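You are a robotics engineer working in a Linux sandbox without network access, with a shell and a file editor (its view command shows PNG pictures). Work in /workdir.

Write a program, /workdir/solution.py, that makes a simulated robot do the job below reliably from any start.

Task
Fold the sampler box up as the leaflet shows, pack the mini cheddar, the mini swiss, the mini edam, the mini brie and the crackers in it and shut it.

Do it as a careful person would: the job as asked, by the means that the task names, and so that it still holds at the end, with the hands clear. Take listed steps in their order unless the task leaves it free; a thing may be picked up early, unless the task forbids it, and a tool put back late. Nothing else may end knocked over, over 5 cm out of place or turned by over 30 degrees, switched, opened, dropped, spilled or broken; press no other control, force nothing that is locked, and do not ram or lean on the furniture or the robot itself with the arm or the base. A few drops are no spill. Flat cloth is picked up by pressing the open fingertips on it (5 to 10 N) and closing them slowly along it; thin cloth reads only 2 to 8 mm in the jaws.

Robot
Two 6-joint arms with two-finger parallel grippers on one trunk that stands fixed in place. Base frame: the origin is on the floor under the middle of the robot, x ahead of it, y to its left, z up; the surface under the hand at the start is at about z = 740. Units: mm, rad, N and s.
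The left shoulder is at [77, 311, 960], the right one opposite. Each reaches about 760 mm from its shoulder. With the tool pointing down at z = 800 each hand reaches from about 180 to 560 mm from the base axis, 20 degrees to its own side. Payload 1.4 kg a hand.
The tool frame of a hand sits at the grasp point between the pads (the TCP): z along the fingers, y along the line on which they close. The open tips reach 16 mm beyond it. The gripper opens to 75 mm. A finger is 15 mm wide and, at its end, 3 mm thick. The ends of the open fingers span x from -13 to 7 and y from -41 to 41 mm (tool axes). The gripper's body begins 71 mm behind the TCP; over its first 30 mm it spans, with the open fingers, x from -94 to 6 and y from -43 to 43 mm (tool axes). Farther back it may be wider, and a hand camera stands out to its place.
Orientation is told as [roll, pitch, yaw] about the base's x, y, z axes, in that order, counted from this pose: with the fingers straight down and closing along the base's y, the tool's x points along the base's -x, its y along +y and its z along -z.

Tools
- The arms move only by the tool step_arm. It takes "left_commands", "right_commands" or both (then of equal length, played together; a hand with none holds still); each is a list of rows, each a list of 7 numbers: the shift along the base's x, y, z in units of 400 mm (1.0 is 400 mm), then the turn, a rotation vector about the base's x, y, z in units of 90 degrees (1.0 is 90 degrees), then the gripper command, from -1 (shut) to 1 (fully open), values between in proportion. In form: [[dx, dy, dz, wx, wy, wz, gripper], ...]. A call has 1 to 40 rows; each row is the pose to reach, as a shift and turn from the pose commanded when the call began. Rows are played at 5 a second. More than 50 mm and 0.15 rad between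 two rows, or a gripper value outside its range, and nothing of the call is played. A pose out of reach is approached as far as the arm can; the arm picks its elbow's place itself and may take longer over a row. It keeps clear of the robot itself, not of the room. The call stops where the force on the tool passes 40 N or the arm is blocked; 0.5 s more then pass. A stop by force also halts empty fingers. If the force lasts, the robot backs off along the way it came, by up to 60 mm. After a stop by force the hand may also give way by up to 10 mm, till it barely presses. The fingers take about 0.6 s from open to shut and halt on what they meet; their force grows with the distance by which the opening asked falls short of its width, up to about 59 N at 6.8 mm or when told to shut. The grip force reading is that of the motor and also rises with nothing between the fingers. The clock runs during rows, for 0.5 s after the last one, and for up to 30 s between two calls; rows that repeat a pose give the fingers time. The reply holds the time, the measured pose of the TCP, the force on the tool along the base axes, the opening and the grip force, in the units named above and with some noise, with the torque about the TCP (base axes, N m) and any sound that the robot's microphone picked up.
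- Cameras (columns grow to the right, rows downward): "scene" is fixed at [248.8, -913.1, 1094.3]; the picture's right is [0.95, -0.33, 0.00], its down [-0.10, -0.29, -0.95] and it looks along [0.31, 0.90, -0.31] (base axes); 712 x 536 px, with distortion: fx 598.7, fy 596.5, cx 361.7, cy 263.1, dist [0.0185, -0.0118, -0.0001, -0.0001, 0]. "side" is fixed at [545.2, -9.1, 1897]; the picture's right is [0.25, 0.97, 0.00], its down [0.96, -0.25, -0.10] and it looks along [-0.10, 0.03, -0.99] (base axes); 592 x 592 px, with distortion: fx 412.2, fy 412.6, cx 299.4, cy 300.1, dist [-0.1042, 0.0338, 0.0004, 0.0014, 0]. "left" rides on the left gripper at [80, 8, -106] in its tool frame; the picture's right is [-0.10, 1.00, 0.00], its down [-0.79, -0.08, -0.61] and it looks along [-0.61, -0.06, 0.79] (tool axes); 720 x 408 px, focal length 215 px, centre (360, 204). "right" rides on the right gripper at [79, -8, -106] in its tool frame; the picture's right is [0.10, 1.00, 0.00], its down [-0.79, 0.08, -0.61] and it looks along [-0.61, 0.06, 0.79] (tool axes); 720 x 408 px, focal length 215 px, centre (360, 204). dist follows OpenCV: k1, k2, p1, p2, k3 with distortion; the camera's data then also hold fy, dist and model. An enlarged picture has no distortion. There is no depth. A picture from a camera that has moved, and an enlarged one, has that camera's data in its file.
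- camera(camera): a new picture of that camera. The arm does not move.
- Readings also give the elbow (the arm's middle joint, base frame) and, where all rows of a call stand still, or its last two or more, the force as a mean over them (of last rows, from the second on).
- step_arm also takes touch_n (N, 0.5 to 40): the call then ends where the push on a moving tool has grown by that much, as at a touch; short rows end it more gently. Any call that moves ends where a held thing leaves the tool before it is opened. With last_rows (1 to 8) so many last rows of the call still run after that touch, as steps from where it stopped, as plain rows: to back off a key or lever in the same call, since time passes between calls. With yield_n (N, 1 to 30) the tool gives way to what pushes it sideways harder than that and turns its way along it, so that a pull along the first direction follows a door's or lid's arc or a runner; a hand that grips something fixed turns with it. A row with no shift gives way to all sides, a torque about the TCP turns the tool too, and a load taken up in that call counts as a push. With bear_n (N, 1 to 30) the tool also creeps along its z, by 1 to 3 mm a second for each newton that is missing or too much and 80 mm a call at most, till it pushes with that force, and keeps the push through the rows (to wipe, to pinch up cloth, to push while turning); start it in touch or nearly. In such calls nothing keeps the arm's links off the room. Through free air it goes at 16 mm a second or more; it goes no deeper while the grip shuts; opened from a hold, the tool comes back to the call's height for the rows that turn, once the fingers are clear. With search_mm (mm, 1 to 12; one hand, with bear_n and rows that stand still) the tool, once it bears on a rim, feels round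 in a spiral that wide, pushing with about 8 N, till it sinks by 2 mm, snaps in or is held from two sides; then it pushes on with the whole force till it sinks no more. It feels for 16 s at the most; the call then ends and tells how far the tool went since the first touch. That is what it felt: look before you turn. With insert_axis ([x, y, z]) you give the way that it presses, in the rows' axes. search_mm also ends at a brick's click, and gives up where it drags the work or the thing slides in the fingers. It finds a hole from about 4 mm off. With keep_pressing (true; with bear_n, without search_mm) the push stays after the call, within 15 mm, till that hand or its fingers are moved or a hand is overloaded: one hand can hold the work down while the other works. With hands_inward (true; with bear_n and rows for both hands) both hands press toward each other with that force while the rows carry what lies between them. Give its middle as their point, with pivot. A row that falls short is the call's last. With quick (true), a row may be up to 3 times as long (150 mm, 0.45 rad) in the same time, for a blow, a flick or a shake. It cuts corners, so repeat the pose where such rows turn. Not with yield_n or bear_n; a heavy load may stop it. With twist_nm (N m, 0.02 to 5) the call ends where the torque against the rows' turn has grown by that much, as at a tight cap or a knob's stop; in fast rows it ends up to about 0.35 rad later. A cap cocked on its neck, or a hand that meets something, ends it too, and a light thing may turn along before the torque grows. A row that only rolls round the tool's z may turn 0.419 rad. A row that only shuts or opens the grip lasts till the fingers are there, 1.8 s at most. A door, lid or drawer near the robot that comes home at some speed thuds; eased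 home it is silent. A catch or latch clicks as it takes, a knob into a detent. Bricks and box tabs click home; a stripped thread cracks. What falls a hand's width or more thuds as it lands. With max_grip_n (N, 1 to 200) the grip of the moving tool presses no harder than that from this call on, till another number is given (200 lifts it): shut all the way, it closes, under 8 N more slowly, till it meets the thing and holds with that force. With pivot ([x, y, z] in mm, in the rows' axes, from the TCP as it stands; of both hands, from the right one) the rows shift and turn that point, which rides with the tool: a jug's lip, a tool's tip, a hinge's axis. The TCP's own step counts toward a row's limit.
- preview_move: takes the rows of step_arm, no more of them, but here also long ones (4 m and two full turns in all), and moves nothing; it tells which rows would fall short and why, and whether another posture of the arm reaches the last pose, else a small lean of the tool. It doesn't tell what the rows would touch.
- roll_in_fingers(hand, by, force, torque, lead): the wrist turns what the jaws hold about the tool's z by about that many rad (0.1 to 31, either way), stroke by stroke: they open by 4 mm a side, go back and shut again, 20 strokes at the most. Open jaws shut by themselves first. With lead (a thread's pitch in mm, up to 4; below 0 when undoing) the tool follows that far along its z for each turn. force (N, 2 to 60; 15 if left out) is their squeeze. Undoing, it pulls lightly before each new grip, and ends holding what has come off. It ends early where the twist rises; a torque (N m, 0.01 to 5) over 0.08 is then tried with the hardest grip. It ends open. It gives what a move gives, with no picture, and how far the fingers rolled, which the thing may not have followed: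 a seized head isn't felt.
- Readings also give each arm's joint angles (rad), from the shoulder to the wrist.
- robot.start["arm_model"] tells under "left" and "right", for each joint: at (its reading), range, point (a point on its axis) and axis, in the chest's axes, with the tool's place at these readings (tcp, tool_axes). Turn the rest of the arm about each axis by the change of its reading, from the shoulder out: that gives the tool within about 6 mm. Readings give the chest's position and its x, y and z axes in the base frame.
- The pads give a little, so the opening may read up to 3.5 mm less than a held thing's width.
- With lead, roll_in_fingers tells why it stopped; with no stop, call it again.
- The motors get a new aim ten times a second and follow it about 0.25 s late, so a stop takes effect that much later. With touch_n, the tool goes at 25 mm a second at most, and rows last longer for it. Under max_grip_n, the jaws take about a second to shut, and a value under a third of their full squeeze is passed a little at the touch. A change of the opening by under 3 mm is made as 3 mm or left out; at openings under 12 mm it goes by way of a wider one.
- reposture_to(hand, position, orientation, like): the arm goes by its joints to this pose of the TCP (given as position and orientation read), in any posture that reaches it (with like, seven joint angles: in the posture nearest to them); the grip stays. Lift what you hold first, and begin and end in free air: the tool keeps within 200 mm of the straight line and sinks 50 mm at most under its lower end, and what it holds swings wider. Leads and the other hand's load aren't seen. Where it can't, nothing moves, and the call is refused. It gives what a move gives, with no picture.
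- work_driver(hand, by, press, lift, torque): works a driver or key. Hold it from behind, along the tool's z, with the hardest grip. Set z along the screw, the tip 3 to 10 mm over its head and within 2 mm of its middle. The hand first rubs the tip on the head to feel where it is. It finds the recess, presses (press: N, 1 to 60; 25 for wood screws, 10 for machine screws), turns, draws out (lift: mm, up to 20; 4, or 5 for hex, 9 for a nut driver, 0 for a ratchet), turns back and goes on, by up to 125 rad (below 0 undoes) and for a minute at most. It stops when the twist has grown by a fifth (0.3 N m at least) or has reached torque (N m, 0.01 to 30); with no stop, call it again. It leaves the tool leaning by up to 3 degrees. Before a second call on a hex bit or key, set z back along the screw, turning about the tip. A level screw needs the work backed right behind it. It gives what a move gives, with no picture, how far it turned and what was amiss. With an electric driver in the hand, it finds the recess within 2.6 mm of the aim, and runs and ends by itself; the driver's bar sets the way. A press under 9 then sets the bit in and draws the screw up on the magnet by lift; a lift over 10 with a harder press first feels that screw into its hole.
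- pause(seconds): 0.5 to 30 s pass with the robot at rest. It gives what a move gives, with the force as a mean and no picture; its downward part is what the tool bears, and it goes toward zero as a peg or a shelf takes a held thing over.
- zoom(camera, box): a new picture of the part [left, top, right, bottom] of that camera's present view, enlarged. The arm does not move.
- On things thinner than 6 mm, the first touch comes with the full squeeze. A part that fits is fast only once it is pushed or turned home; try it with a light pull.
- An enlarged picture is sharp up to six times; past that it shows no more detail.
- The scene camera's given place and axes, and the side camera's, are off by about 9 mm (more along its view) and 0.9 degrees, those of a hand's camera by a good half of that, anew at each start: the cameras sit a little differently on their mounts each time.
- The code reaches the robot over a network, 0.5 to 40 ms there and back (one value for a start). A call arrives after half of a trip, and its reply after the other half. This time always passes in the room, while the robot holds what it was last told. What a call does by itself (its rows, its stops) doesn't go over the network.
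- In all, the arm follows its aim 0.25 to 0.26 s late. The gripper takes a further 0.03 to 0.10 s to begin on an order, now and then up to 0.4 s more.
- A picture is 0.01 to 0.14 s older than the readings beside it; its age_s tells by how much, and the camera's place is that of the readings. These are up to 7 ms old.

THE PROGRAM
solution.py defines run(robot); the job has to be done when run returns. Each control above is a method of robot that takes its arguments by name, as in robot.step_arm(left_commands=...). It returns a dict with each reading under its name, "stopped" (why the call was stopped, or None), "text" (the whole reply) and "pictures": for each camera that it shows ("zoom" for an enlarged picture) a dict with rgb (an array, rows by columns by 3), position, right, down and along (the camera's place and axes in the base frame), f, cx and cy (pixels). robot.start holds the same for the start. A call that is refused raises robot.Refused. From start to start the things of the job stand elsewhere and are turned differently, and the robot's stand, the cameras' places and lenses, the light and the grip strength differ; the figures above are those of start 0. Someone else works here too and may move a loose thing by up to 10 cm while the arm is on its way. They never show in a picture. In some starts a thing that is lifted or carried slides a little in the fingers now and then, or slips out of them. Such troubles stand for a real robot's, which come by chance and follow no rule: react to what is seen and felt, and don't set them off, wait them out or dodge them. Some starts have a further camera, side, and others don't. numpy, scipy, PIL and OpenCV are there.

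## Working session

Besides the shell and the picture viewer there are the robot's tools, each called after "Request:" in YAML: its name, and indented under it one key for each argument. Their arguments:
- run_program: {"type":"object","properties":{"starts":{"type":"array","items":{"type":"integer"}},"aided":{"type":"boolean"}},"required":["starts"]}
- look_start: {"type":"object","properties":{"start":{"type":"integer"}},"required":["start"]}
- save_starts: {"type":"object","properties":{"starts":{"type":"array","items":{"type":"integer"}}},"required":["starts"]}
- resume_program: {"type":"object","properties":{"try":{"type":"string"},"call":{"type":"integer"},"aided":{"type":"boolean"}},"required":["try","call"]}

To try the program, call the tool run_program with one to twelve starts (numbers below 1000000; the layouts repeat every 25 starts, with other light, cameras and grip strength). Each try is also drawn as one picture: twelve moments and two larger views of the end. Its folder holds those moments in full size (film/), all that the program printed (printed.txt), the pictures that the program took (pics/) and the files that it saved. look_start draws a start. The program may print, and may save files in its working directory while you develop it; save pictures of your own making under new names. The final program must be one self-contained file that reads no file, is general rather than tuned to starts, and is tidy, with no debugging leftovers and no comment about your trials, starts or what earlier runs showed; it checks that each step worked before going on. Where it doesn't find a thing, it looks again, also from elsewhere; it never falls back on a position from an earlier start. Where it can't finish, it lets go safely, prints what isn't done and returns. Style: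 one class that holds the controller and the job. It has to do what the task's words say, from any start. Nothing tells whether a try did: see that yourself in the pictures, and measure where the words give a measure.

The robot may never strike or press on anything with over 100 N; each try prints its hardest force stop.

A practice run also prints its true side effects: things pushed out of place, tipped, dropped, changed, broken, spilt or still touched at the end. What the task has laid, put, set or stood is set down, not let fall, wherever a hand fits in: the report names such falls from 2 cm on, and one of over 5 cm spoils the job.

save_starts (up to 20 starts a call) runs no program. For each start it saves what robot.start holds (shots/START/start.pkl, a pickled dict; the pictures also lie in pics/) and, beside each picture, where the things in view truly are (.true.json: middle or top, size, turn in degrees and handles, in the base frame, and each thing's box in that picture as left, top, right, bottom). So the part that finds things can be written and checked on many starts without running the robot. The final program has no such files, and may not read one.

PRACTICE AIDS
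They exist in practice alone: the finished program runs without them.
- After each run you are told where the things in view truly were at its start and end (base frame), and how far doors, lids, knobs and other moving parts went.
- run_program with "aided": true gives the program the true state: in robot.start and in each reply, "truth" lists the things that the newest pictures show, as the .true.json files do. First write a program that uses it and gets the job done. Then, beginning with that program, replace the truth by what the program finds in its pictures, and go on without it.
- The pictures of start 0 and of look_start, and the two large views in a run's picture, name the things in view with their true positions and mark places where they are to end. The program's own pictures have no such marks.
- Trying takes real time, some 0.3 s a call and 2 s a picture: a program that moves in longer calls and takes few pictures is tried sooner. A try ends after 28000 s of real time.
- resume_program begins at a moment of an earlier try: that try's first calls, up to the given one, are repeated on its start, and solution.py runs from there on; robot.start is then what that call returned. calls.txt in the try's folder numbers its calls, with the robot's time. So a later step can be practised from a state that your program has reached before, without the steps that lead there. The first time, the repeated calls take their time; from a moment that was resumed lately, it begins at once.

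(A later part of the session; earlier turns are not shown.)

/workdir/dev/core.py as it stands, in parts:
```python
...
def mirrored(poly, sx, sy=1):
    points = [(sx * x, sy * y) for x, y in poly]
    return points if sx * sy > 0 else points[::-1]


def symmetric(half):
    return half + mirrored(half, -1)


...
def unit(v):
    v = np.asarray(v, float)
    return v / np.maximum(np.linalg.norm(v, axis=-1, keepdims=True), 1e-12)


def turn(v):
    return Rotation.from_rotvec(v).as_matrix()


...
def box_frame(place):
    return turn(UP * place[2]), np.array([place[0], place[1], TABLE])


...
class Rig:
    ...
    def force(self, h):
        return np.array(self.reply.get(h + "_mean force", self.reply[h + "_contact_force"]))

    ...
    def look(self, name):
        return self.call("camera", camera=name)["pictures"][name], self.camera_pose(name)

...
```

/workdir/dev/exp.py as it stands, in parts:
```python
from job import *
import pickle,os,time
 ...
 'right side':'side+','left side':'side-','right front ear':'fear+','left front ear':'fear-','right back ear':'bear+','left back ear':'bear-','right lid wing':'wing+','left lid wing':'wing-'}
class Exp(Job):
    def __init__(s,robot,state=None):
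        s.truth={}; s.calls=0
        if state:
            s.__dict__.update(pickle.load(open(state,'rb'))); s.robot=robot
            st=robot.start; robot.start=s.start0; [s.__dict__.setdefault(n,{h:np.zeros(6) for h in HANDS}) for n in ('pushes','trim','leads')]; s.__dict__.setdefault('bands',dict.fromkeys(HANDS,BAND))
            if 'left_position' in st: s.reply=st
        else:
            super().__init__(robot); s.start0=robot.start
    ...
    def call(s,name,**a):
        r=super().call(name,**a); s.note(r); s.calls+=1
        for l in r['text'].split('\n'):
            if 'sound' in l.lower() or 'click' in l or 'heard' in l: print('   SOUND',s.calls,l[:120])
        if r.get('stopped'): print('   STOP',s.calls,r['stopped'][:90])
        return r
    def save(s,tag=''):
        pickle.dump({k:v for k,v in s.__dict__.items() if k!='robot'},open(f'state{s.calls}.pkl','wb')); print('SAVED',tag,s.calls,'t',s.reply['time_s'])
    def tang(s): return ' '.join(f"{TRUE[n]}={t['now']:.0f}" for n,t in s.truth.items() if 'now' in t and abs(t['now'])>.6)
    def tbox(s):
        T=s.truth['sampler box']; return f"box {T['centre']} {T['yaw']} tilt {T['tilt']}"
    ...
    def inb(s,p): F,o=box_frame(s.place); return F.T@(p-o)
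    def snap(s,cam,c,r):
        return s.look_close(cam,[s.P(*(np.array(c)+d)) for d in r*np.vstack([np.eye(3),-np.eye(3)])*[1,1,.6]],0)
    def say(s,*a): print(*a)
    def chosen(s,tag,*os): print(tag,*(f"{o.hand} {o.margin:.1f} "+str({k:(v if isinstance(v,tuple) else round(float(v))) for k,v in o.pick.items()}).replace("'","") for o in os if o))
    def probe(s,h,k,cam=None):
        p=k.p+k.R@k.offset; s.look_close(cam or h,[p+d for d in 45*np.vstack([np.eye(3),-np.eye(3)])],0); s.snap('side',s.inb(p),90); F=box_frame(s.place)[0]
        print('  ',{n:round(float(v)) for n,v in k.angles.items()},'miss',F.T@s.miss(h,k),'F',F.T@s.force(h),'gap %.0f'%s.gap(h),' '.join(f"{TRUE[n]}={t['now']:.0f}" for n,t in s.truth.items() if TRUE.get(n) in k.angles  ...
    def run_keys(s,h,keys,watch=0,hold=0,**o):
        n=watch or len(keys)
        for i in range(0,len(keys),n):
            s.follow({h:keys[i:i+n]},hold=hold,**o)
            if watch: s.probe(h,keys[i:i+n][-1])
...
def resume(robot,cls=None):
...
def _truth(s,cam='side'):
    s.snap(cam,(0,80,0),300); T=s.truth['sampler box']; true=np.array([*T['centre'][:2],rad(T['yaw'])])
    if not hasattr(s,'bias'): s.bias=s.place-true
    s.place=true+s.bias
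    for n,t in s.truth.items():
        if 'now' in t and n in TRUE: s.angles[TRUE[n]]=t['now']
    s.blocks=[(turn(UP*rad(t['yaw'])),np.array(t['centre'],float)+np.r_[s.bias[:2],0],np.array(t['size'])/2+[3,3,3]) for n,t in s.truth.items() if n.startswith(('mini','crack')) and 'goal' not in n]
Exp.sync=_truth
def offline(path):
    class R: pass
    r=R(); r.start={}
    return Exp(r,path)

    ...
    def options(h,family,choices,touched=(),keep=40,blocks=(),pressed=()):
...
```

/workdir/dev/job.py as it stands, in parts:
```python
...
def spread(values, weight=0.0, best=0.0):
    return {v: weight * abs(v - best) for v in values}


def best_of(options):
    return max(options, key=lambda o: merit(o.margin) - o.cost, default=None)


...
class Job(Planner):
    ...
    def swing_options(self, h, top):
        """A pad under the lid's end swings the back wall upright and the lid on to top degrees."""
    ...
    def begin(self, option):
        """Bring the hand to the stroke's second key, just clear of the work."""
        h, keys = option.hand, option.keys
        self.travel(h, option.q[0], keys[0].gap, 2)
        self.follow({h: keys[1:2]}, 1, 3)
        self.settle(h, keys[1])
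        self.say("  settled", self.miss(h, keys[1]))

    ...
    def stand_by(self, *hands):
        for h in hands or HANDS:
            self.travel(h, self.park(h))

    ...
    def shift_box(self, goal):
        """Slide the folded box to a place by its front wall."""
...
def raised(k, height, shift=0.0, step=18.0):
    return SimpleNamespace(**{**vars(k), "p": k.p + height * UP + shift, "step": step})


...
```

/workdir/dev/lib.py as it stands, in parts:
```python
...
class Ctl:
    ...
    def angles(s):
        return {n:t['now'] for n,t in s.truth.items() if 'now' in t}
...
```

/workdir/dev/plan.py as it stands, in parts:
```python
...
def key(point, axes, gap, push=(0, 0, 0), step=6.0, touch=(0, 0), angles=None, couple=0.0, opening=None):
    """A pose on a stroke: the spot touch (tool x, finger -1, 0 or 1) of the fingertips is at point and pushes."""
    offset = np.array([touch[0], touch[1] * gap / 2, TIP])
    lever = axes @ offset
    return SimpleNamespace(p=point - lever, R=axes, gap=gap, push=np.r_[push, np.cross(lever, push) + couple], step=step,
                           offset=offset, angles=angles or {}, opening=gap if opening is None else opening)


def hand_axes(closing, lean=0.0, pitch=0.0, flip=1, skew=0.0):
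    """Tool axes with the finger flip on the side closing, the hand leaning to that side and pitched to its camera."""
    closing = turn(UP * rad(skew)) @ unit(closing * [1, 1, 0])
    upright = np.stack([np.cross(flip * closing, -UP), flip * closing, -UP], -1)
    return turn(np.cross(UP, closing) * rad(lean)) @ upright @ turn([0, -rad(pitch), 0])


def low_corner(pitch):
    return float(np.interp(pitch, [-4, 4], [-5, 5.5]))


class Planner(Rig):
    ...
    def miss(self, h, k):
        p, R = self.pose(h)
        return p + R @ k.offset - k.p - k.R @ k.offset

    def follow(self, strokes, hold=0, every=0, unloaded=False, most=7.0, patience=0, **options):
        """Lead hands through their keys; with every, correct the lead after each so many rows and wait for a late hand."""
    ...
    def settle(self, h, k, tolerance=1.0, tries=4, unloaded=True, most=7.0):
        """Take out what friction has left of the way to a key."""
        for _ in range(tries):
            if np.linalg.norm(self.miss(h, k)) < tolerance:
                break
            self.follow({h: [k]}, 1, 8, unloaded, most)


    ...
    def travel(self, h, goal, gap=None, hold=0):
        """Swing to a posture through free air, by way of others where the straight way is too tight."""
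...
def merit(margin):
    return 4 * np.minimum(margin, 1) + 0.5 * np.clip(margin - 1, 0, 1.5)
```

View /workdir/dev/m.png

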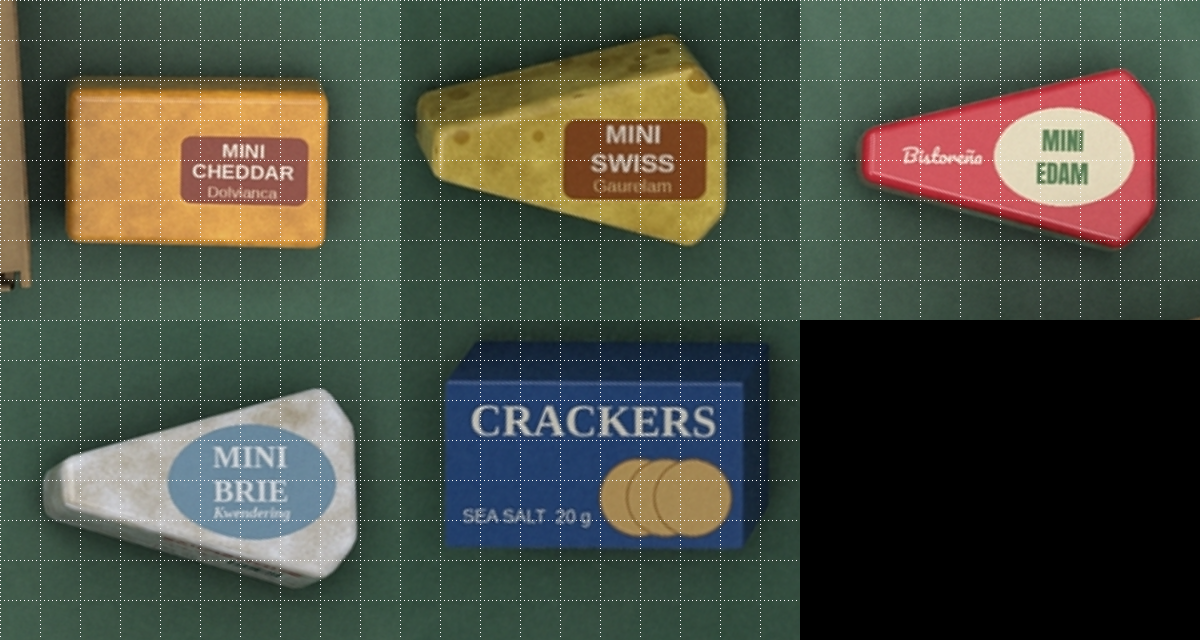

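```bash
cd /workdir; cat > dev/pack.py <<'E'
from job import *

ITEM_HEIGHT = 22.0


def cuboid(length, width):
    return SimpleNamespace(outline=np.array(symmetric([(length / 2, -width / 2), (length / 2, width / 2)])), grip=0.0,
                           width=width, turns=(0, 180))


def wedge(width):
    half = [(-37, -6.5), (29, -width / 2), (37, -13.5)]
    return SimpleNamespace(outline=np.array(half + mirrored(half, 1, -1)), grip=8.0, width=0.85 * width, turns=(0,))


ITEMS = {"edam": wedge(46), "swiss": wedge(46), "brie": wedge(48), "crackers": cuboid(75, 42), "cheddar": cuboid(66, 40)}


def item_block(name, pose, margin=2.0):
    frame, origin = box_frame(pose)
    return frame, origin + UP * ITEM_HEIGHT / 2, np.r_[ITEMS[name].outline.max(0), ITEM_HEIGHT / 2] + margin


class Pack(Job):
    items = {}

    def grasp_options(self, h, name, pose, floor=0.0, spare=24.0, blocks=()):
        """Strokes that come down on an item at a pose, with the jaws wider than it by spare."""
        frame, origin = box_frame(pose)
        item = ITEMS[name]

        def family(flip, pitch):
            R = hand_axes(frame[:, 1], 0, pitch, flip)
            point = origin + frame[:, 0] * item.grip + UP * (floor + 5) + R[:, 0] * (low_corner(pitch) + 2)
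            down = key(point + unit(R[:, 2] * [1, 1, 0]) * 7 * abs(np.tan(rad(pitch))), R, item.width + spare, step=10, touch=(low_corner(pitch), 0))
            return [raised(down, 85), raised(down, 28, step=14), down]

        return self.options(h, family, {"flip": spread((1, -1)), "pitch": spread((-30, -15, 0, 15, 30, 45), 0.015)}, ("base",), blocks=blocks)

    def slots(self, name, layout):
        spots = [(0, 0, 0)] if name == "cheddar" else [(sx * 41, sy * 48, 90 - 90 * sx) for sx in (1, -1) for sy in (1, -1)]
        frame, origin = box_frame(self.place)
        return [np.r_[(origin + frame @ (turn(UP * rad(layout)) @ [x, y, 0] + [0, 1.5, 0]))[:2], self.place[2] + rad(layout + yaw + extra)]
                for x, y, yaw in spots for extra in ITEMS[name].turns]

    def best_move(self, name, goals, floor=0.0, spare=24.0):
        """The best grasp and set-down, by either hand, that bring an item to one of the goals."""
        best = (-np.inf, None, None, None)
        for h in HANDS:
            picks = {tuple(o.pick.values()): o for o in self.grasp_options(h, name, self.items[name])}
            for goal in goals if picks else ():
                for put in self.grasp_options(h, name, goal, floor, spare):
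                    pick = picks.get(tuple(put.pick.values()))
                    if pick:
                        best = max(best, (merit(min(pick.margin, put.margin)) - put.cost, pick, put, goal), key=lambda b: b[0])
        return best

    def carry(self, name, pick, put):
        h = pick.hand
        self.begin(pick)
        self.follow({h: pick.keys[2:]}, 1, 4)
        self.probe(h, pick.keys[2])
        self.follow({h: [closed(pick.keys[2])]}, 5, max_grip_n=5)
        width = self.gap(h)
        self.say("  held", width, self.reply[h + "_finger_force"])
        self.carrying = True
        self.follow({h: [closed(pick.keys[0])]})
        self.travel(h, put.q[0], 0, 2)
        self.follow({h: [closed(put.keys[1])]}, 1, 3)
        self.settle(h, closed(put.keys[1]))
        self.follow({h: [closed(put.keys[2])]}, 1, 4)
        self.probe(h, put.keys[2])
        self.carrying = False
        self.follow({h: [closed(put.keys[2], self.gap(h) + 8)]}, 3)
        self.follow({h: [closed(k, self.opening[h]) for k in put.keys[1::-1]]})
        self.stand_by(h)


def closed(k, opening=0.0):
    return SimpleNamespace(**{**vars(k), "opening": opening})
E
sed -i 's/^from job import \*/from pack import */; s/^class Exp(Job)/class Exp(Pack)/' dev/exp.py
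python3 - <<'E'
s=open('/workdir/dev/exp.py').read()
a=s.index("    s.blocks=[(turn(UP"); b=s.index("Exp.sync=_truth")
s=s[:a]+"""    s.items={n.split()[-1]:np.r_[np.array(t['centre'][:2])+s.bias[:2],rad(t['yaw'])] for n,t in s.truth.items() if n.startswith(('mini','crack')) and 'goal' not in n}
    s.blocks=[item_block(n,p) for n,p in s.items.items()]
"""+s[b:]
open('/workdir/dev/exp.py','w').write(s)
E
cd dev; python3 - <<'E'
from exp import *
c=offline('/workdir/runs/065_start22/state1379.pkl'); c.blocks=()
for pl in ([428,115,np.pi],[400,60,np.pi],[400,0,np.pi]):
  c.place=np.array(pl); print(pl)
  for lay in (0,90):
    for nm in ('brie','cheddar'):
      for g in c.slots(nm,lay):
        print('  ',lay,nm,c.inb(np.r_[g[:2],0])[:2],*[h[0].upper()+':'+' '.join(f"{o.pick['flip']:+d}/{o.pick['pitch']}={o.margin:.1f}" for o in c.grasp_options(h,nm,g,3,8) if o.margin>.6) for h in HANDS])
E
```

```text
[428, 115, 3.141592653589793]
   0 brie [41.  49.5] L:-1/0=2.2 -1/15=2.0 -1/30=1.8 R:-1/15=2.0 -1/30=1.8 -1/0=1.0
   0 brie [ 41.  -46.5] L:-1/0=1.5 -1/15=1.5 -1/30=1.1 R:-1/30=1.1
   0 brie [-41.   49.5] L:+1/15=1.9 R:
   0 brie [-41.  -46.5] L:+1/15=1.5 R:
   0 cheddar [-0.   1.5] L:-1/0=3.4 -1/15=5.7 -1/30=4.8 -1/45=3.9 R:-1/30=3.6 -1/45=4.1
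   0 cheddar [-0.   1.5] L:+1/0=3.4 +1/15=5.7 +1/30=4.8 +1/45=3.9 R:+1/30=3.6 +1/45=4.1
   90 brie [-48.   42.5] L:+1/15=1.7 R:
   90 brie [48.  42.5] L:+1/15=1.7 R:-1/15=1.7
   90 brie [-48.  -39.5] L:-1/0=1.7 -1/15=1.7 +1/15=1.3 -1/30=1.5 R:
   90 brie [ 48.  -39.5] L:-1/0=1.7 -1/15=1.7 -1/30=1.5 R:+1/30=0.8
   90 cheddar [-0.   1.5] L:+1/0=3.7 +1/15=5.7 +1/30=4.8 +1/45=3.2 -1/0=1.0 R:-1/30=4.3
   90 cheddar [-0.   1.5] L:-1/0=3.7 -1/15=5.7 -1/30=4.8 -1/45=3.2 +1/0=1.0 R:+1/30=4.3
[400, 60, 3.141592653589793]
   0 brie [41.  49.5] L:-1/0=2.2 -1/15=2.0 -1/30=1.3 R:-1/0=2.2 -1/15=2.0 -1/30=1.3
   0 brie [ 41.  -46.5] L:-1/0=1.5 -1/15=1.5 -1/30=1.1 R:-1/15=1.5 -1/30=1.1
   0 brie [-41.   49.5] L:+1/15=1.9 R:+1/15=1.9
   0 brie [-41.  -46.5] L:+1/15=1.5 R:
   0 cheddar [-0.   1.5] L:-1/0=3.4 -1/15=4.5 -1/30=3.6 -1/45=3.1 R:-1/15=4.3 -1/30=3.6 -1/45=3.1
   0 cheddar [-0.   1.5] L:+1/0=3.4 +1/15=4.5 +1/30=3.6 +1/45=3.1 R:+1/15=4.3 +1/30=3.6 +1/45=3.1
   90 brie [-48.   42.5] L:+1/15=1.7 R:-1/15=1.7
   90 brie [48.  42.5] L:+1/15=1.7 R:-1/0=1.7 -1/15=1.7
   90 brie [-48.  -39.5] L:-1/0=1.7 -1/15=1.7 -1/30=1.5 R:+1/30=0.7
   90 brie [ 48.  -39.5] L:-1/0=1.7 -1/15=1.7 -1/30=1.5 R:+1/15=1.6 +1/30=0.8
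   90 cheddar [-0.   1.5] L:+1/0=3.7 +1/15=5.9 +1/30=4.8 +1/45=3.2 R:-1/15=4.4 -1/30=4.9
   90 cheddar [-0.   1.5] L:-1/0=3.7 -1/15=5.9 -1/30=4.8 -1/45=3.2 R:+1/15=4.4 +1/30=4.9
[400, 0, 3.141592653589793]
   0 brie [41.  49.5] L:-1/0=2.2 -1/15=2.0 -1/30=1.3 R:-1/0=2.2 -1/15=2.0 -1/30=1.3
   0 brie [ 41.  -46.5] L:-1/0=1.5 -1/15=1.5 -1/30=1.1 R:-1/0=1.5 -1/15=1.5 -1/30=1.1
   0 brie [-41.   49.5] L:+1/15=1.9 R:+1/15=1.9
   0 brie [-41.  -46.5] L:+1/15=1.5 R:+1/15=1.5
   0 cheddar [-0.   1.5] L:-1/0=2.5 -1/15=4.5 -1/30=3.6 -1/45=3.1 R:-1/0=2.6 -1/15=4.5 -1/30=3.6 -1/45=3.1
   0 cheddar [-0.   1.5] L:+1/0=2.5 +1/15=4.5 +1/30=3.6 +1/45=3.1 R:+1/0=2.6 +1/15=4.5 +1/30=3.6 +1/45=3.1
   90 brie [-48.   42.5] L:+1/15=1.7 R:-1/0=1.7 -1/15=1.7
   90 brie [48.  42.5] L:+1/15=1.7 R:-1/0=1.7 -1/15=1.7
   90 brie [-48.  -39.5] L:-1/0=1.7 -1/15=1.7 -1/30=1.5 R:+1/15=1.6 +1/30=0.7
   90 brie [ 48.  -39.5] L:-1/0=1.7 -1/15=1.7 -1/30=1.5 R:+1/15=1.6 +1/30=0.8
   90 cheddar [-0.   1.5] L:+1/0=2.7 +1/15=5.4 +1/30=4.8 +1/45=3.2 R:-1/0=2.7 -1/15=5.4 -1/30=4.9
   90 cheddar [-0.   1.5] L:-1/0=2.7 -1/15=5.4 -1/30=4.8 -1/45=3.2 R:+1/0=2.7 +1/15=5.4 +1/30=4.9
```

```bash
cd /workdir; cat > solution.py <<'E'
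import sys
sys.path.insert(0,'/workdir/dev')
from exp import *
def run(robot):
    c=resume(robot)
    def done(): c.look('side'); c.sync(); print(' '.join(x for x in c.tang().split() if x[:2] in('wi','fl','li','ba','be')),c.tbox(),{n:c.inb(np.r_[p[:2],0])[:2].round().tolist()+[round(np.degrees(p[2]-c.place[2]))%360] for n,p in c.items.items()}); c.save()
    c.watch=0; done()
    c.shift_box(np.array([395.,0,np.pi])); done()
    used=[]
    for n in ('crackers','edam','swiss','brie','cheddar'):
        for k in range(3):
            c.blocks=[item_block(m,p) for m,p in c.items.items() if m!=n]
            sc,pick,put,goal=c.best_move(n,[g for g in c.slots(n,0) if all(np.linalg.norm(g[:2]-u[:2])>10 for u in used)],3,8)
            direct=sc>2
            if not direct:
                sy=np.sign(c.items[n][1])
                sc,pick,put,goal=c.best_move(n,[np.array([400,sy*y,rad(a)]) for y in (300,400) for a in (0,180,30,150,-30,210)])
            c.chosen(f'{n} {sc:.1f} {direct} {goal} -> {c.inb(np.r_[goal[:2],0])[:2]}',pick,put)
            c.carry(n,pick,put); done()
            if direct: used.append(goal); break
E
```

```text
(no output)
```

Request:
resume_program:
  try: "065_start22"
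  call: 1379
  aided: true

```text
start 22: the program crashed; ended at 1209 s after 152 calls; force stops 0; side effects: none; picture: runs/067_start22/film.png
truly, at the start (base frame, mm): sampler box middle [417.0, -21.0, 741.0], turned 174.0 degrees; mini cheddar middle [511.0, 260.0, 751.0], turned 85.0 degrees; sampler box inside top [417.0, -23.0, 743.0], turned 174.0 degrees; mini swiss middle [404.0, -555.0, 751.0], turned -16.0 degrees; mini edam middle [383.0, 271.0, 751.0], turned -17.0 degrees; mini brie middle [673.0, 206.0, 751.0], turned -32.0 degrees; crackers middle [508.0, -542.0, 751.0], turned 56.0 degrees; sampler box right front ear middle [307.0, 118.0, 741.0], turned to -0.0 degrees (shut 90.0, open 0.0); sampler box right side middle [294.0, -9.0, 741.0], turned to 0.0 degrees (shut 90.0, open 0.0); sampler box front wall middle [430.0, 107.0, 741.0], turned to -0.0 degrees (shut 90.0, open 0.0); sampler box wall top middle [432.0, 136.0, 741.0], turned to -0.0 degrees (shut 90.0, open 0.0); sampler box inner wall middle [435.0, 166.0, 741.0], turned to 0.0 degrees (shut 90.0, open 0.0); sampler box lid flap middle [380.0, -389.0, 741.0], turned to 0.0 degrees (shut 90.0, open 0.0); sampler box right back ear middle [282.0, -136.0, 741.0], turned to 0.0 degrees (shut 90.0, open 0.0); sampler box left front ear middle [552.0, 94.0, 741.0], turned to -0.0 degrees (shut 90.0, open 0.0); sampler box left side middle [539.0, -33.0, 741.0], turned to 0.0 degrees (shut 90.0, open 0.0)
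truly, at the end (base frame, mm): sampler box middle [399.0, 2.0, 741.0], turned -179.0 degrees; mini cheddar middle [511.0, 260.0, 751.0], turned 85.0 degrees; sampler box inside top [399.0, 1.0, 743.0], turned -179.0 degrees; mini swiss middle [437.0, 50.0, 754.0], turned 1.0 degrees; mini edam middle [443.0, -46.0, 754.0], turned 0.0 degrees; mini brie middle [673.0, 206.0, 751.0], turned -32.0 degrees; crackers middle [360.0, -51.0, 754.0], turned -179.0 degrees; sampler box lid flap middle [402.0, -297.0, 883.0], turned to 100.7 degrees (shut 90.0, open 0.0); sampler box right lid wing middle [311.0, -221.0, 838.0], turned to 95.8 degrees (shut 90.0, open 0.0); sampler box lid middle [401.0, -228.0, 818.0], turned to -1.3 degrees (shut 90.0, open 0.0); sampler box left lid wing middle [491.0, -220.0, 838.0], turned to 95.8 degrees (shut 90.0, open 0.0); sampler box right front ear middle [330.0, 100.0, 769.0], turned to 89.6 degrees (shut 90.0, open 0.0); sampler box right back ear middle [332.0, -98.0, 769.0], turned to 86.3 degrees (shut 90.0, open 0.0); sampler box back wall middle [400.0, -122.0, 755.0], turned to 31.5 degrees (shut 90.0, open 0.0); sampler box wall top middle [398.0, 101.0, 795.0], turned to 76.9 degrees (shut 90.0, open 0.0); sampler box front wall middle [398.0, 104.0, 768.0], turned to 89.6 degrees (shut 90.0, open 0.0)
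truly, parts that move: sampler box right front ear turns from 90 (shut) to 0 (open) degrees: -0 at the start, -0 to 89.6 on the way, 89.6 at the end; sampler box right side turns from 90 (shut) to 0 (open) degrees: 0 at the start, 0 to 88.7 on the way, 88.7 at the end; sampler box front wall turns from 90 (shut) to 0 (open) degrees: -0 at the start, -0 to 89.8 on the way, 89.6 at the end; sampler box wall top turns from 90 (shut) to 0 (open) degrees: -0 at the start, -0 to 78 on the way, 76.9 at the end; sampler box inner wall turns from 90 (shut) to 0 (open) degrees: 0 at the start, 0 to 102.4 on the way, 102.1 at the end; sampler box lid flap turns from 90 (shut) to 0 (open) degrees: 0 at the start, 0 to 100.7 on the way, 100.7 at the end; sampler box right back ear turns from 90 (shut) to 0 (open) degrees: 0 at the start, 0 to 86.4 on the way, 86.3 at the end; sampler box left front ear turns from 90 (shut) to 0 (open) degrees: -0 at the start, -0 to 89.6 on the way, 89.6 at the end
ers': [-93.0, 655.0, 237]}
SAVED  1381 t 1098.6
shift left 3.6 {along: 0, flip: 1, pitch: 0}
  settled [0.3 0.5 0.2]
flap=101 bear+=86 wing+=96 lid=-1 wing-=96 back=32 bear-=88 box [399.0, 2.0, 741.0] -179.0 tilt 0 {'cheddar': [-116.0, -256.0, 264], 'swiss': [3.0, 557.0, 163], 'edam': [12.0, -269.0, 162], 'brie': [-277.0, -200.0, 147], 'crackers': [-101.0, 546.0, 235]}
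SAVED  1409 t 1118.5
crackers 4.3 True [355.6 -50.9  -3.1] -> [41.  49.5] right 1.5 {flip: -1, pitch: 0} right 2.2 {flip: -1, pitch: 0}
  settled [-1.6  0.4 -0.5]
   {} miss [ 0.6 -0.4  1.5] F [ 0.8 -2.1  0.3] gap 68  
  held 42.6 0.1
   {} miss [ 2.3  0.6 -1.1] F [0.4 0.5 2.3] gap 41  
flap=101 bear+=86 wing+=96 lid=-1 wing-=96 back=32 bear-=88 box [399.0, 2.0, 741.0] -179.0 tilt 0 {'cheddar': [-116.0, -256.0, 264], 'swiss': [3.0, 557.0, 163], 'edam': [12.0, -269.0, 162], 'brie': [-277.0, -200.0, 147], 'crackers': [40.0, 52.0, 0]}
SAVED  1451 t 1149.3
edam 4.2 True [437.6 -49.6   0. ] -> [-41.   49.5] left 4.1 {flip: 1, pitch: 15} left 1.9 {flip: 1, pitch: 15}
  settled [ 0.2 -0.2  1. ]
   {} miss [1.1 0.1 0.7] F [0.4 0.2 0.6] gap 62  
  held 41.6 5.9
   {} miss [-0.1  0.5 -0.8] F [-0.7  0.7  0.7] gap 42  
flap=101 bear+=86 wing+=96 lid=-1 wing-=96 back=32 bear-=88 box [399.0, 2.0, 741.0] -179.0 tilt 0 {'cheddar': [-116.0, -256.0, 264], 'swiss': [3.0, 557.0, 163], 'edam': [-43.0, 49.0, 179], 'brie': [-277.0, -200.0, 147], 'crackers': [40.0, 52.0, 0]}
SAVED  1493 t 1178.6
swiss 4.1 True [436.2  46.4   0. ] -> [-41.  -46.5] right 5.3 {flip: 1, pitch: 15} right 1.7 {flip: 1, pitch: 15}
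  settled [ 0.5 -0.4 -0.1]
   {} miss [-1.4  0.3  0.4] F [-1.2  0.   1.2] gap 64  
  held 46.0 7.3
   {} miss [-1.7 -2.   2.2] F [-0.5  0.4  1.3] gap 46  
flap=101 bear+=86 wing+=96 lid=-1 wing-=96 back=32 bear-=88 box [399.0, 2.0, 741.0] -179.0 tilt 0 {'cheddar': [-116.0, -256.0, 264], 'swiss': [-39.0, -47.0, 180], 'edam': [-43.0, 49.0, 179], 'brie': [-277.0, -200.0, 147], 'crackers': [40.0, 52.0, 0]}
SAVED  1531 t 1208.7
Traceback (most recent call last):
  File "solution.py", line 18, in run
    c.chosen(f'{n} {sc:.1f} {direct} {goal} -> {c.inb(np.r_[goal[:2],0])[:2]}',pick,put)
                                                            ~~~~^^^^
TypeError: 'NoneType' object is not subscriptable
```

```bash
cd /workdir; python3 - <<'E'
s=open('dev/pack.py').read()
a=s.index("    def carry(self, name, pick, put):")
s=s[:a]+'''    def fetch(self, name):
        """Slide an item that lies too far out toward the arm, with the fingertips on its top."""
        frame, origin = box_frame(self.items[name])
        top = origin + frame[:, 0] * ITEMS[name].grip + UP * ITEM_HEIGHT
        strokes = []
        for h in HANDS:
            inward = (self.arms[h].points[0] - top) * [1, 1, 0]
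            way, inward = np.clip(np.linalg.norm(inward) - 500, 60, 200), unit(inward)

            def family(tilt, spin, bearing):
                pull = turn(UP * rad(bearing)) @ inward
                R = hand_axes(inward, tilt) @ turn(UP * rad(spin))
                near = key(top + 10 * UP, R, 0, step=12)
                keys = [key(top + pull * way * u, R, 0, 2 * u ** 0.1 * pull - 4 * UP, 9) for u in np.linspace(0, 1, 4)]
                last = key(top + pull * way, R, 0)
                return [raised(near, 45, 15 * inward), near, key(top, R, 0, step=4), *keys, last, raised(last, 50)]

            strokes += self.options(h, family, {"tilt": spread((25, 35, 45, 55, 62, 69), 0.02), "spin": spread(range(0, 360, 45)),
                                                "bearing": spread((-30, -15, 0, 15, 30), 0.01)},
                                    blocks=())
        stroke = best_of(strokes)
        self.chosen("fetch", stroke)
        self.begin(stroke)
        self.run_keys(stroke.hand, stroke.keys[2:], self.watch)
        self.stand_by(stroke.hand)

'''+s[a:]
s=s.replace("(-30, -15, 0, 15, 30, 45)","(-30, -15, 0, 15, 28, 38, 47)")
s=s.replace("""        width = self.gap(h)
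""","""        for _ in range(3):
            if self.reply[h + "_finger_force"] < 3:
                self.call("pause", seconds=0.5)
        width = self.gap(h)
""")
open('dev/pack.py','w').write(s)
E
cd dev; python3 - <<'E'
from exp import *
c=offline('/workdir/runs/067_start22/state1531.pkl'); c.blocks=()
c.why(c.grasp_options,'left','brie',c.items['brie'],n=5)
E
cat > ../solution.py <<'E'
import sys
sys.path.insert(0,'/workdir/dev')
from exp import *
def run(robot):
    c=resume(robot)
    def done(): c.look('side'); c.sync(); print(' '.join(x for x in c.tang().split() if x[:2] in('wi','fl','li','ba','be')),c.tbox(),{n:c.inb(np.r_[p[:2],0])[:2].round().tolist()+[round(np.degrees(p[2]-c.place[2]))%360] for n,p in c.items.items()}); c.save()
    c.watch=1
    used=[c.items[n] for n in ('crackers','edam','swiss')]
    c.blocks=[item_block(m,p) for m,p in c.items.items() if m!='brie']
    c.fetch('brie'); done(); print(c.items['brie'])
    for n in ('brie','cheddar'):
        for k in range(3):
            c.blocks=[item_block(m,p) for m,p in c.items.items() if m!=n]
            sc,pick,put,goal=c.best_move(n,[g for g in c.slots(n,0) if all(np.linalg.norm(g[:2]-u[:2])>20 for u in used)],3,8)
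            direct=sc>2
            if not direct:
                sy=np.sign(c.items[n][1])
                sc,pick,put,goal=c.best_move(n,[np.array([400,sy*y,rad(a)]) for y in (300,400) for a in (180,150,210,120,240)])
            c.chosen(f'{n} {sc:.1f} {direct} {goal} -> {c.inb(np.r_[goal[:2],0])[:2]}',pick,put)
            c.carry(n,pick,put); done()
            if direct: used.append(goal); break
E
```

```text
    left flip=1 pitch=47 | table:2.0 ik0:5.1 chest:7.1
    left flip=1 pitch=38 | ik0:1.5 table:3.9 chest:6.5
    left flip=1 pitch=28 | ik0:-3.7
    left flip=-1 pitch=-15 | ik2:-5.3
    left flip=-1 pitch=-30 | ik2:-5.4
```

Request:
resume_program:
  try: "067_start22"
  call: 1531
  aided: true

```text
start 22: the program ran to its end; ended at 1374 s after 255 calls; force stops 0; side effects: none; picture: runs/068_start22/film.png
truly, at the start (base frame, mm): sampler box middle [417.0, -21.0, 741.0], turned 174.0 degrees; mini cheddar middle [511.0, 260.0, 751.0], turned 85.0 degrees; sampler box inside top [417.0, -23.0, 743.0], turned 174.0 degrees; mini swiss middle [404.0, -555.0, 751.0], turned -16.0 degrees; mini edam middle [383.0, 271.0, 751.0], turned -17.0 degrees; mini brie middle [673.0, 206.0, 751.0], turned -32.0 degrees; crackers middle [508.0, -542.0, 751.0], turned 56.0 degrees; sampler box right front ear middle [307.0, 118.0, 741.0], turned to -0.0 degrees (shut 90.0, open 0.0); sampler box right side middle [294.0, -9.0, 741.0], turned to 0.0 degrees (shut 90.0, open 0.0); sampler box front wall middle [430.0, 107.0, 741.0], turned to -0.0 degrees (shut 90.0, open 0.0); sampler box wall top middle [432.0, 136.0, 741.0], turned to -0.0 degrees (shut 90.0, open 0.0); sampler box inner wall middle [435.0, 166.0, 741.0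], turned to 0.0 degrees (shut 90.0, open 0.0); sampler box lid flap middle [380.0, -389.0, 741.0], turned to 0.0 degrees (shut 90.0, open 0.0); sampler box right back ear middle [282.0, -136.0, 741.0], turned to 0.0 degrees (shut 90.0, open 0.0); sampler box left front ear middle [552.0, 94.0, 741.0], turned to -0.0 degrees (shut 90.0, open 0.0); sampler box left side middle [539.0, -33.0, 741.0], turned to 0.0 degrees (shut 90.0, open 0.0)
truly, at the end (base frame, mm): sampler box middle [399.0, 2.0, 741.0], turned -179.0 degrees; mini cheddar middle [402.0, 302.0, 751.0], turned 180.0 degrees; sampler box inside top [399.0, 1.0, 743.0], turned -179.0 degrees; mini swiss middle [437.0, 50.0, 754.0], turned 1.0 degrees; mini edam middle [443.0, -46.0, 754.0], turned 0.0 degrees; mini brie middle [357.0, 50.0, 754.0], turned -179.0 degrees; crackers middle [360.0, -51.0, 754.0], turned -179.0 degrees; sampler box lid flap middle [402.0, -297.0, 883.0], turned to 100.7 degrees (shut 90.0, open 0.0); sampler box right lid wing middle [311.0, -221.0, 838.0], turned to 95.8 degrees (shut 90.0, open 0.0); sampler box lid middle [401.0, -228.0, 818.0], turned to -1.3 degrees (shut 90.0, open 0.0); sampler box left lid wing middle [491.0, -220.0, 838.0], turned to 95.8 degrees (shut 90.0, open 0.0); sampler box right back ear middle [332.0, -98.0, 769.0], turned to 86.3 degrees (shut 90.0, open 0.0); sampler box right front ear middle [330.0, 100.0, 769.0], turned to 89.6 degrees (shut 90.0, open 0.0); sampler box back wall middle [400.0, -122.0, 755.0], turned to 31.5 degrees (shut 90.0, open 0.0); sampler box wall top middle [398.0, 101.0, 795.0], turned to 76.9 degrees (shut 90.0, open 0.0); sampler box front wall middle [398.0, 104.0, 768.0], turned to 89.6 degrees (shut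 90.0, open 0.0)
truly, parts that move: sampler box right front ear turns from 90 (shut) to 0 (open) degrees: -0 at the start, -0 to 89.6 on the way, 89.6 at the end; sampler box right side turns from 90 (shut) to 0 (open) degrees: 0 at the start, 0 to 88.7 on the way, 88.7 at the end; sampler box front wall turns from 90 (shut) to 0 (open) degrees: -0 at the start, -0 to 89.8 on the way, 89.6 at the end; sampler box wall top turns from 90 (shut) to 0 (open) degrees: -0 at the start, -0 to 78 on the way, 76.9 at the end; sampler box inner wall turns from 90 (shut) to 0 (open) degrees: 0 at the start, 0 to 102.4 on the way, 102.1 at the end; sampler box lid flap turns from 90 (shut) to 0 (open) degrees: 0 at the start, 0 to 100.7 on the way, 100.7 at the end; sampler box right back ear turns from 90 (shut) to 0 (open) degrees: 0 at the start, 0 to 86.4 on the way, 86.3 at the end; sampler box left front ear turns from 90 (shut) to 0 (open) degrees: -0 at the start, -0 to 89.6 on the way, 89.6 at the end
 [ 1.3 -0.   0.6] gap 65  
  held 43.7 4.6
   {} miss [1.5 0.1 3.5] F [-0.7 -1.1  4.9] gap 44  
flap=101 bear+=86 wing+=96 lid=-1 wing-=96 back=32 bear-=88 box [399.0, 2.0, 741.0] -179.0 tilt 0 {'cheddar': [-105.0, -258.0, 258], 'swiss': [-39.0, -47.0, 180], 'edam': [-43.0, 49.0, 179], 'brie': [-5.0, -400.0, 300], 'crackers': [40.0, 52.0, 0]}
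SAVED  1623 t 1266.5
brie 4.3 True [354.2  45.1  -3.1] -> [ 41.  -46.5] left 5.6 {flip: -1, pitch: 0} left 1.5 {flip: -1, pitch: 0}
  settled [ 0.2 -0.2  0.1]
   {} miss [-2.9 -0.3 -0.5] F [-1.4  0.   0.7] gap 65  
  held 43.5 5.8
   {} miss [0.2 0.6 0.9] F [-0.3  0.8  4.1] gap 44  
flap=101 bear+=86 wing+=96 lid=-1 wing-=96 back=32 bear-=88 box [399.0, 2.0, 741.0] -179.0 tilt 0 {'cheddar': [-105.0, -258.0, 258], 'swiss': [-39.0, -47.0, 180], 'edam': [-43.0, 49.0, 179], 'brie': [41.0, -49.0, 0], 'crackers': [40.0, 52.0, 0]}
SAVED  1665 t 1296.1
cheddar 4.8 False [400.  300.    3.1] -> [  -8.7 -300.6] left 4.0 {flip: -1, pitch: 0} left 5.2 {flip: -1, pitch: 0}
  settled [-0.7  0.3  0.2]
   {} miss [10.1 -1.7 -3.1] F [ 1.5 -0.1  6.6] gap 64  
  held 39.9 4.2
   {} miss [ 1.1 -0.5  0.1] F [ 0.7 -0.5  0.3] gap 40  
flap=101 bear+=86 wing+=96 lid=-1 wing-=96 back=32 bear-=88 box [399.0, 2.0, 741.0] -179.0 tilt 0 {'cheddar': [-6.0, -299.0, 0], 'swiss': [-39.0, -47.0, 180], 'edam': [-43.0, 49.0, 179], 'brie': [41.0, -49.0, 0], 'crackers': [40.0, 52.0, 0]}
SAVED  1703 t 1324.3
cheddar 4.8 False [400.  300.    3.1] -> [  -8.7 -300.6] left 5.3 {flip: -1, pitch: 0} left 5.2 {flip: -1, pitch: 0}
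  settled [1.1 0.2 0. ]
   {} miss [0.6 0.2 0.3] F [-1.1 -0.2  0.2] gap 64  
  held 39.7 5.2
   {} miss [-0.6  0.5  0.6] F [-0.3 -0.3 -0.1] gap 40  
flap=101 bear+=86 wing+=96 lid=-1 wing-=96 back=32 bear-=88 box [399.0, 2.0, 741.0] -179.0 tilt 0 {'cheddar': [-11.0, -300.0, 359], 'swiss': [-39.0, -47.0, 180], 'edam': [-43.0, 49.0, 179], 'brie': [41.0, -49.0, 0], 'crackers': [40.0, 52.0, 0]}
SAVED  1741 t 1347.1
cheddar 4.8 False [400.  300.    3.1] -> [  -8.7 -300.6] left 5.2 {flip: -1, pitch: 0} left 5.2 {flip: -1, pitch: 0}
  settled [-0.6  0.8 -0.8]
   {} miss [-2.   0.   1.3] F [-0.1 -1.   0.8] gap 64  
  held 39.9 6.6
   {} miss [-1.5  0.3  1.3] F [ 1.   1.1 -0.2] gap 40  
flap=101 bear+=86 wing+=96 lid=-1 wing-=96 back=32 bear-=88 box [399.0, 2.0, 741.0] -179.0 tilt 0 {'cheddar': [-8.0, -300.0, 359], 'swiss': [-39.0, -47.0, 180], 'edam': [-43.0, 49.0, 179], 'brie': [41.0, -49.0, 0], 'crackers': [40.0, 52.0, 0]}
SAVED  1786 t 1373.6
```

```bash
cd /workdir; head -18 runs/068_start22/printed.txt | cut -c1-260; cd dev;  python3 - <<'E'
from exp import *
c=offline('/workdir/runs/068_start22/state1786.pkl'); n='cheddar'
c.blocks=[item_block(m,p) for m,p in c.items.items() if m!=n]
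for g in c.slots(n,0):
  R=hand_axes(box_frame(g)[0][:,1],0,0,-1)
  for h in HANDS: print([(o.pick,round(o.margin,1)) for o in c.grasp_options(h,n,g,3,8)])
E
```

```text
fetch left 2.2 {tilt: 25, spin: 180, bearing: 0}
  settled [-7.7  1.3 -9.3]
   {} miss [ 6.6 -1.6  0.5] F [4.  0.2 6.5] gap 0  
   {} miss [ 4.7 -0.9  1.3] F [ 2.3  1.8 13.3] gap 0  
   {} miss [ 0.5 -2.8  1.7] F [-3.7  1.7  8.5] gap 0  
   {} miss [-4.5 -6.2  1.9] F [-5.4  1.1  9. ] gap 0  
   {} miss [-7.8 -7.   2.1] F [-4.   0.7 10.1] gap 0  
   {} miss [-7.4 -7.1  1.9] F [-1.5  0.1  5.1] gap 0  
   {} miss [ 17.2 -11.9 -24.8] F [ 0.3 -0.7 -0.7] gap 0  
flap=101 bear+=86 wing+=96 lid=-1 wing-=96 back=32 bear-=88 box [399.0, 2.0, 741.0] -179.0 tilt 0 {'cheddar': [-108.0, -258.0, 259], 'swiss': [-39.0, -47.0, 180], 'edam': [-43.0, 49.0, 179], 'brie': [-161.0, -230.0, 146], 'crackers': [40.0, 52.0, 0]}
SAVED  1575 t 1232.7
[552.9 231.3  -0.6]
brie 4.3 False [400.  400.    2.1] -> [ -10.2 -400.6] left 4.4 {flip: 1, pitch: 15} left 2.1 {flip: 1, pitch: 15}
  settled [-3.7  0.8 -4.4]
   {} miss [-1.5 -0.1  3.4] F [ 1.3 -0.   0.6] gap 65  
  held 43.7 4.6
   {} miss [1.5 0.1 3.5] F [-0.7 -1.1  4.9] gap 44  
flap=101 bear+=86 wing+=96 lid=-1 wing-=96 back=32 bear-=88 box [399.0, 2.0, 741.0] -179.0 tilt 0 {'cheddar': [-105.0, -258.0, 258], 'swiss': [-39.0, -47.0, 180], 'edam': [-43.0, 49.0, 179], 'brie': [-5.0, -400.0, 300], 'crackers': [40.0, 52.0, 0]}
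[]
[]
[]
[]
```

```bash
cd /workdir; python3 - <<'E'
s=open('dev/pack.py').read()
a=s.index("def item_block("); b=s.index("class Pack")
s=s[:a]+'''def item_blocks(name, pose, margin=1.0):
    (frame, origin), outline = box_frame(pose), ITEMS[name].outline
    cuts = np.linspace(outline[:, 0].min(), outline[:, 0].max(), 2 if len(outline) == 4 else 6)
    edge = outline[outline[:, 1] > 0]
    edge = edge[edge[:, 0].argsort()]
    return [(frame, origin + frame[:, 0] * (a + b) / 2 + UP * ITEM_HEIGHT / 2,
             np.r_[(b - a) / 2, np.interp([a, (a + b) / 2, b], *edge.T).max(), ITEM_HEIGHT / 2] + margin) for a, b in zip(cuts, cuts[1:])]


'''+s[b:]
s=s.replace('''        spots = [(0, 0, 0)] if name == "cheddar" else [(sx * 41, sy * 48, 90 - 90 * sx) for sx in (1, -1) for sy in (1, -1)]
''','''        near = -np.sign(np.cos(self.place[2]))
        spots = {"cheddar": [(-7 * near, 0, 0)], "crackers": [(41 * near, y, 0) for y in (48, -48)]}.get(
            name, [(41 * sx, y, 90 - 90 * sx) for sx in (1, -1) for y in (48, -48)])
''')
open('dev/pack.py','w').write(s)
s=open('dev/exp.py').read()
s=s.replace("s.blocks=[item_block(n,p) for n,p in s.items.items()]","s.blocks=[b for n,p in s.items.items() for b in item_blocks(n,p)]")
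open('dev/exp.py','w').write(s)
E
cat > solution.py <<'E'
import sys
sys.path.insert(0,'/workdir/dev')
from exp import *
def run(robot):
    c=resume(robot)
    def done(): c.look('side'); c.sync(); print(' '.join(x for x in c.tang().split() if x[:2] in('wi','fl','li','ba','be')),c.tbox(),{n:c.inb(np.r_[p[:2],0])[:2].round().tolist()+[round(np.degrees(p[2]-c.place[2]))%360] for n,p in c.items.items()}); c.save()
    c.watch=1; n='cheddar'
    c.blocks=[b for m,p in c.items.items() if m!=n for b in item_blocks(m,p)]
    sc,pick,put,goal=c.best_move(n,c.slots(n,0),3,8)
    c.chosen(f'{n} {sc:.1f}',pick,put)
    c.carry(n,pick,put); done()
    st=best_of(c.swing_options('right',90)); c.chosen('close',st); c.begin(st)
    for k in st.keys[2:]:
        c.follow({'right':[k]},0,4); c.snap('scene',(0,50,80),220); print({n:round(float(v)) for n,v in k.angles.items()},c.miss('right',k),c.force('right'),' '.join(x for x in c.tang().split() if x[:2] in('wi','fl','li','ba')),c.tbox())
    c.stand_by('right'); done()
E
```

```text
(no output)
```

Request:
resume_program:
  try: "068_start22"
  call: 1786
  aided: true

```text
start 22: the program crashed; ended at 1374 s after 0 calls; force stops 0; side effects: none; picture: runs/069_start22/film.png
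truly, at the start (base frame, mm): sampler box middle [417.0, -21.0, 741.0], turned 174.0 degrees; mini cheddar middle [511.0, 260.0, 751.0], turned 85.0 degrees; sampler box inside top [417.0, -23.0, 743.0], turned 174.0 degrees; mini swiss middle [404.0, -555.0, 751.0], turned -16.0 degrees; mini edam middle [383.0, 271.0, 751.0], turned -17.0 degrees; mini brie middle [673.0, 206.0, 751.0], turned -32.0 degrees; crackers middle [508.0, -542.0, 751.0], turned 56.0 degrees; sampler box right front ear middle [307.0, 118.0, 741.0], turned to -0.0 degrees (shut 90.0, open 0.0); sampler box right side middle [294.0, -9.0, 741.0], turned to 0.0 degrees (shut 90.0, open 0.0); sampler box front wall middle [430.0, 107.0, 741.0], turned to -0.0 degrees (shut 90.0, open 0.0); sampler box wall top middle [432.0, 136.0, 741.0], turned to -0.0 degrees (shut 90.0, open 0.0); sampler box inner wall middle [435.0, 166.0, 741.0], turned to 0.0 degrees (shut 90.0, open 0.0); sampler box lid flap middle [380.0, -389.0, 741.0], turned to 0.0 degrees (shut 90.0, open 0.0); sampler box right back ear middle [282.0, -136.0, 741.0], turned to 0.0 degrees (shut 90.0, open 0.0); sampler box left front ear middle [552.0, 94.0, 741.0], turned to -0.0 degrees (shut 90.0, open 0.0); sampler box left side middle [539.0, -33.0, 741.0], turned to 0.0 degrees (shut 90.0, open 0.0)
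truly, at the end (base frame, mm): sampler box middle [399.0, 2.0, 741.0], turned -179.0 degrees; mini cheddar middle [402.0, 302.0, 751.0], turned 180.0 degrees; sampler box inside top [399.0, 1.0, 743.0], turned -179.0 degrees; mini swiss middle [437.0, 50.0, 754.0], turned 1.0 degrees; mini edam middle [443.0, -46.0, 754.0], turned 0.0 degrees; mini brie middle [357.0, 50.0, 754.0], turned -179.0 degrees; crackers middle [360.0, -51.0, 754.0], turned -179.0 degrees; sampler box lid flap middle [402.0, -297.0, 883.0], turned to 100.7 degrees (shut 90.0, open 0.0); sampler box right lid wing middle [311.0, -221.0, 838.0], turned to 95.8 degrees (shut 90.0, open 0.0); sampler box lid middle [401.0, -228.0, 818.0], turned to -1.3 degrees (shut 90.0, open 0.0); sampler box left lid wing middle [491.0, -220.0, 838.0], turned to 95.8 degrees (shut 90.0, open 0.0); sampler box right back ear middle [332.0, -98.0, 769.0], turned to 86.3 degrees (shut 90.0, open 0.0); sampler box right front ear middle [330.0, 100.0, 769.0], turned to 89.6 degrees (shut 90.0, open 0.0); sampler box back wall middle [400.0, -122.0, 755.0], turned to 31.5 degrees (shut 90.0, open 0.0); sampler box wall top middle [398.0, 101.0, 795.0], turned to 76.9 degrees (shut 90.0, open 0.0); sampler box front wall middle [398.0, 104.0, 768.0], turned to 89.6 degrees (shut 90.0, open 0.0)
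truly, parts that move: sampler box right front ear turns from 90 (shut) to 0 (open) degrees: -0 at the start, -0 to 89.6 on the way, 89.6 at the end; sampler box right side turns from 90 (shut) to 0 (open) degrees: 0 at the start, 0 to 88.7 on the way, 88.7 at the end; sampler box front wall turns from 90 (shut) to 0 (open) degrees: -0 at the start, -0 to 89.6 on the way, 89.6 at the end; sampler box wall top turns from 90 (shut) to 0 (open) degrees: -0 at the start, -0 to 76.9 on the way, 76.9 at the end; sampler box inner wall turns from 90 (shut) to 0 (open) degrees: 0 at the start, 0 to 102.1 on the way, 102.1 at the end; sampler box lid flap turns from 90 (shut) to 0 (open) degrees: 0 at the start, 0 to 100.7 on the way, 100.7 at the end; sampler box right back ear turns from 90 (shut) to 0 (open) degrees: 0 at the start, 0 to 86.3 on the way, 86.3 at the end; sampler box left front ear turns from 90 (shut) to 0 (open) degrees: -0 at the start, -0 to -0 on the way, -0 at the end
cheddar -inf
Traceback (most recent call last):
  File "solution.py", line 11, in run
    c.carry(n,pick,put); done()
    ~~~~~~~^^^^^^^^^^^^
  File "/workdir/dev/pack.py", line 91, in carry
    h = pick.hand
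        ^^^^^^^^^
AttributeError: 'NoneType' object has no attribute 'hand'
```

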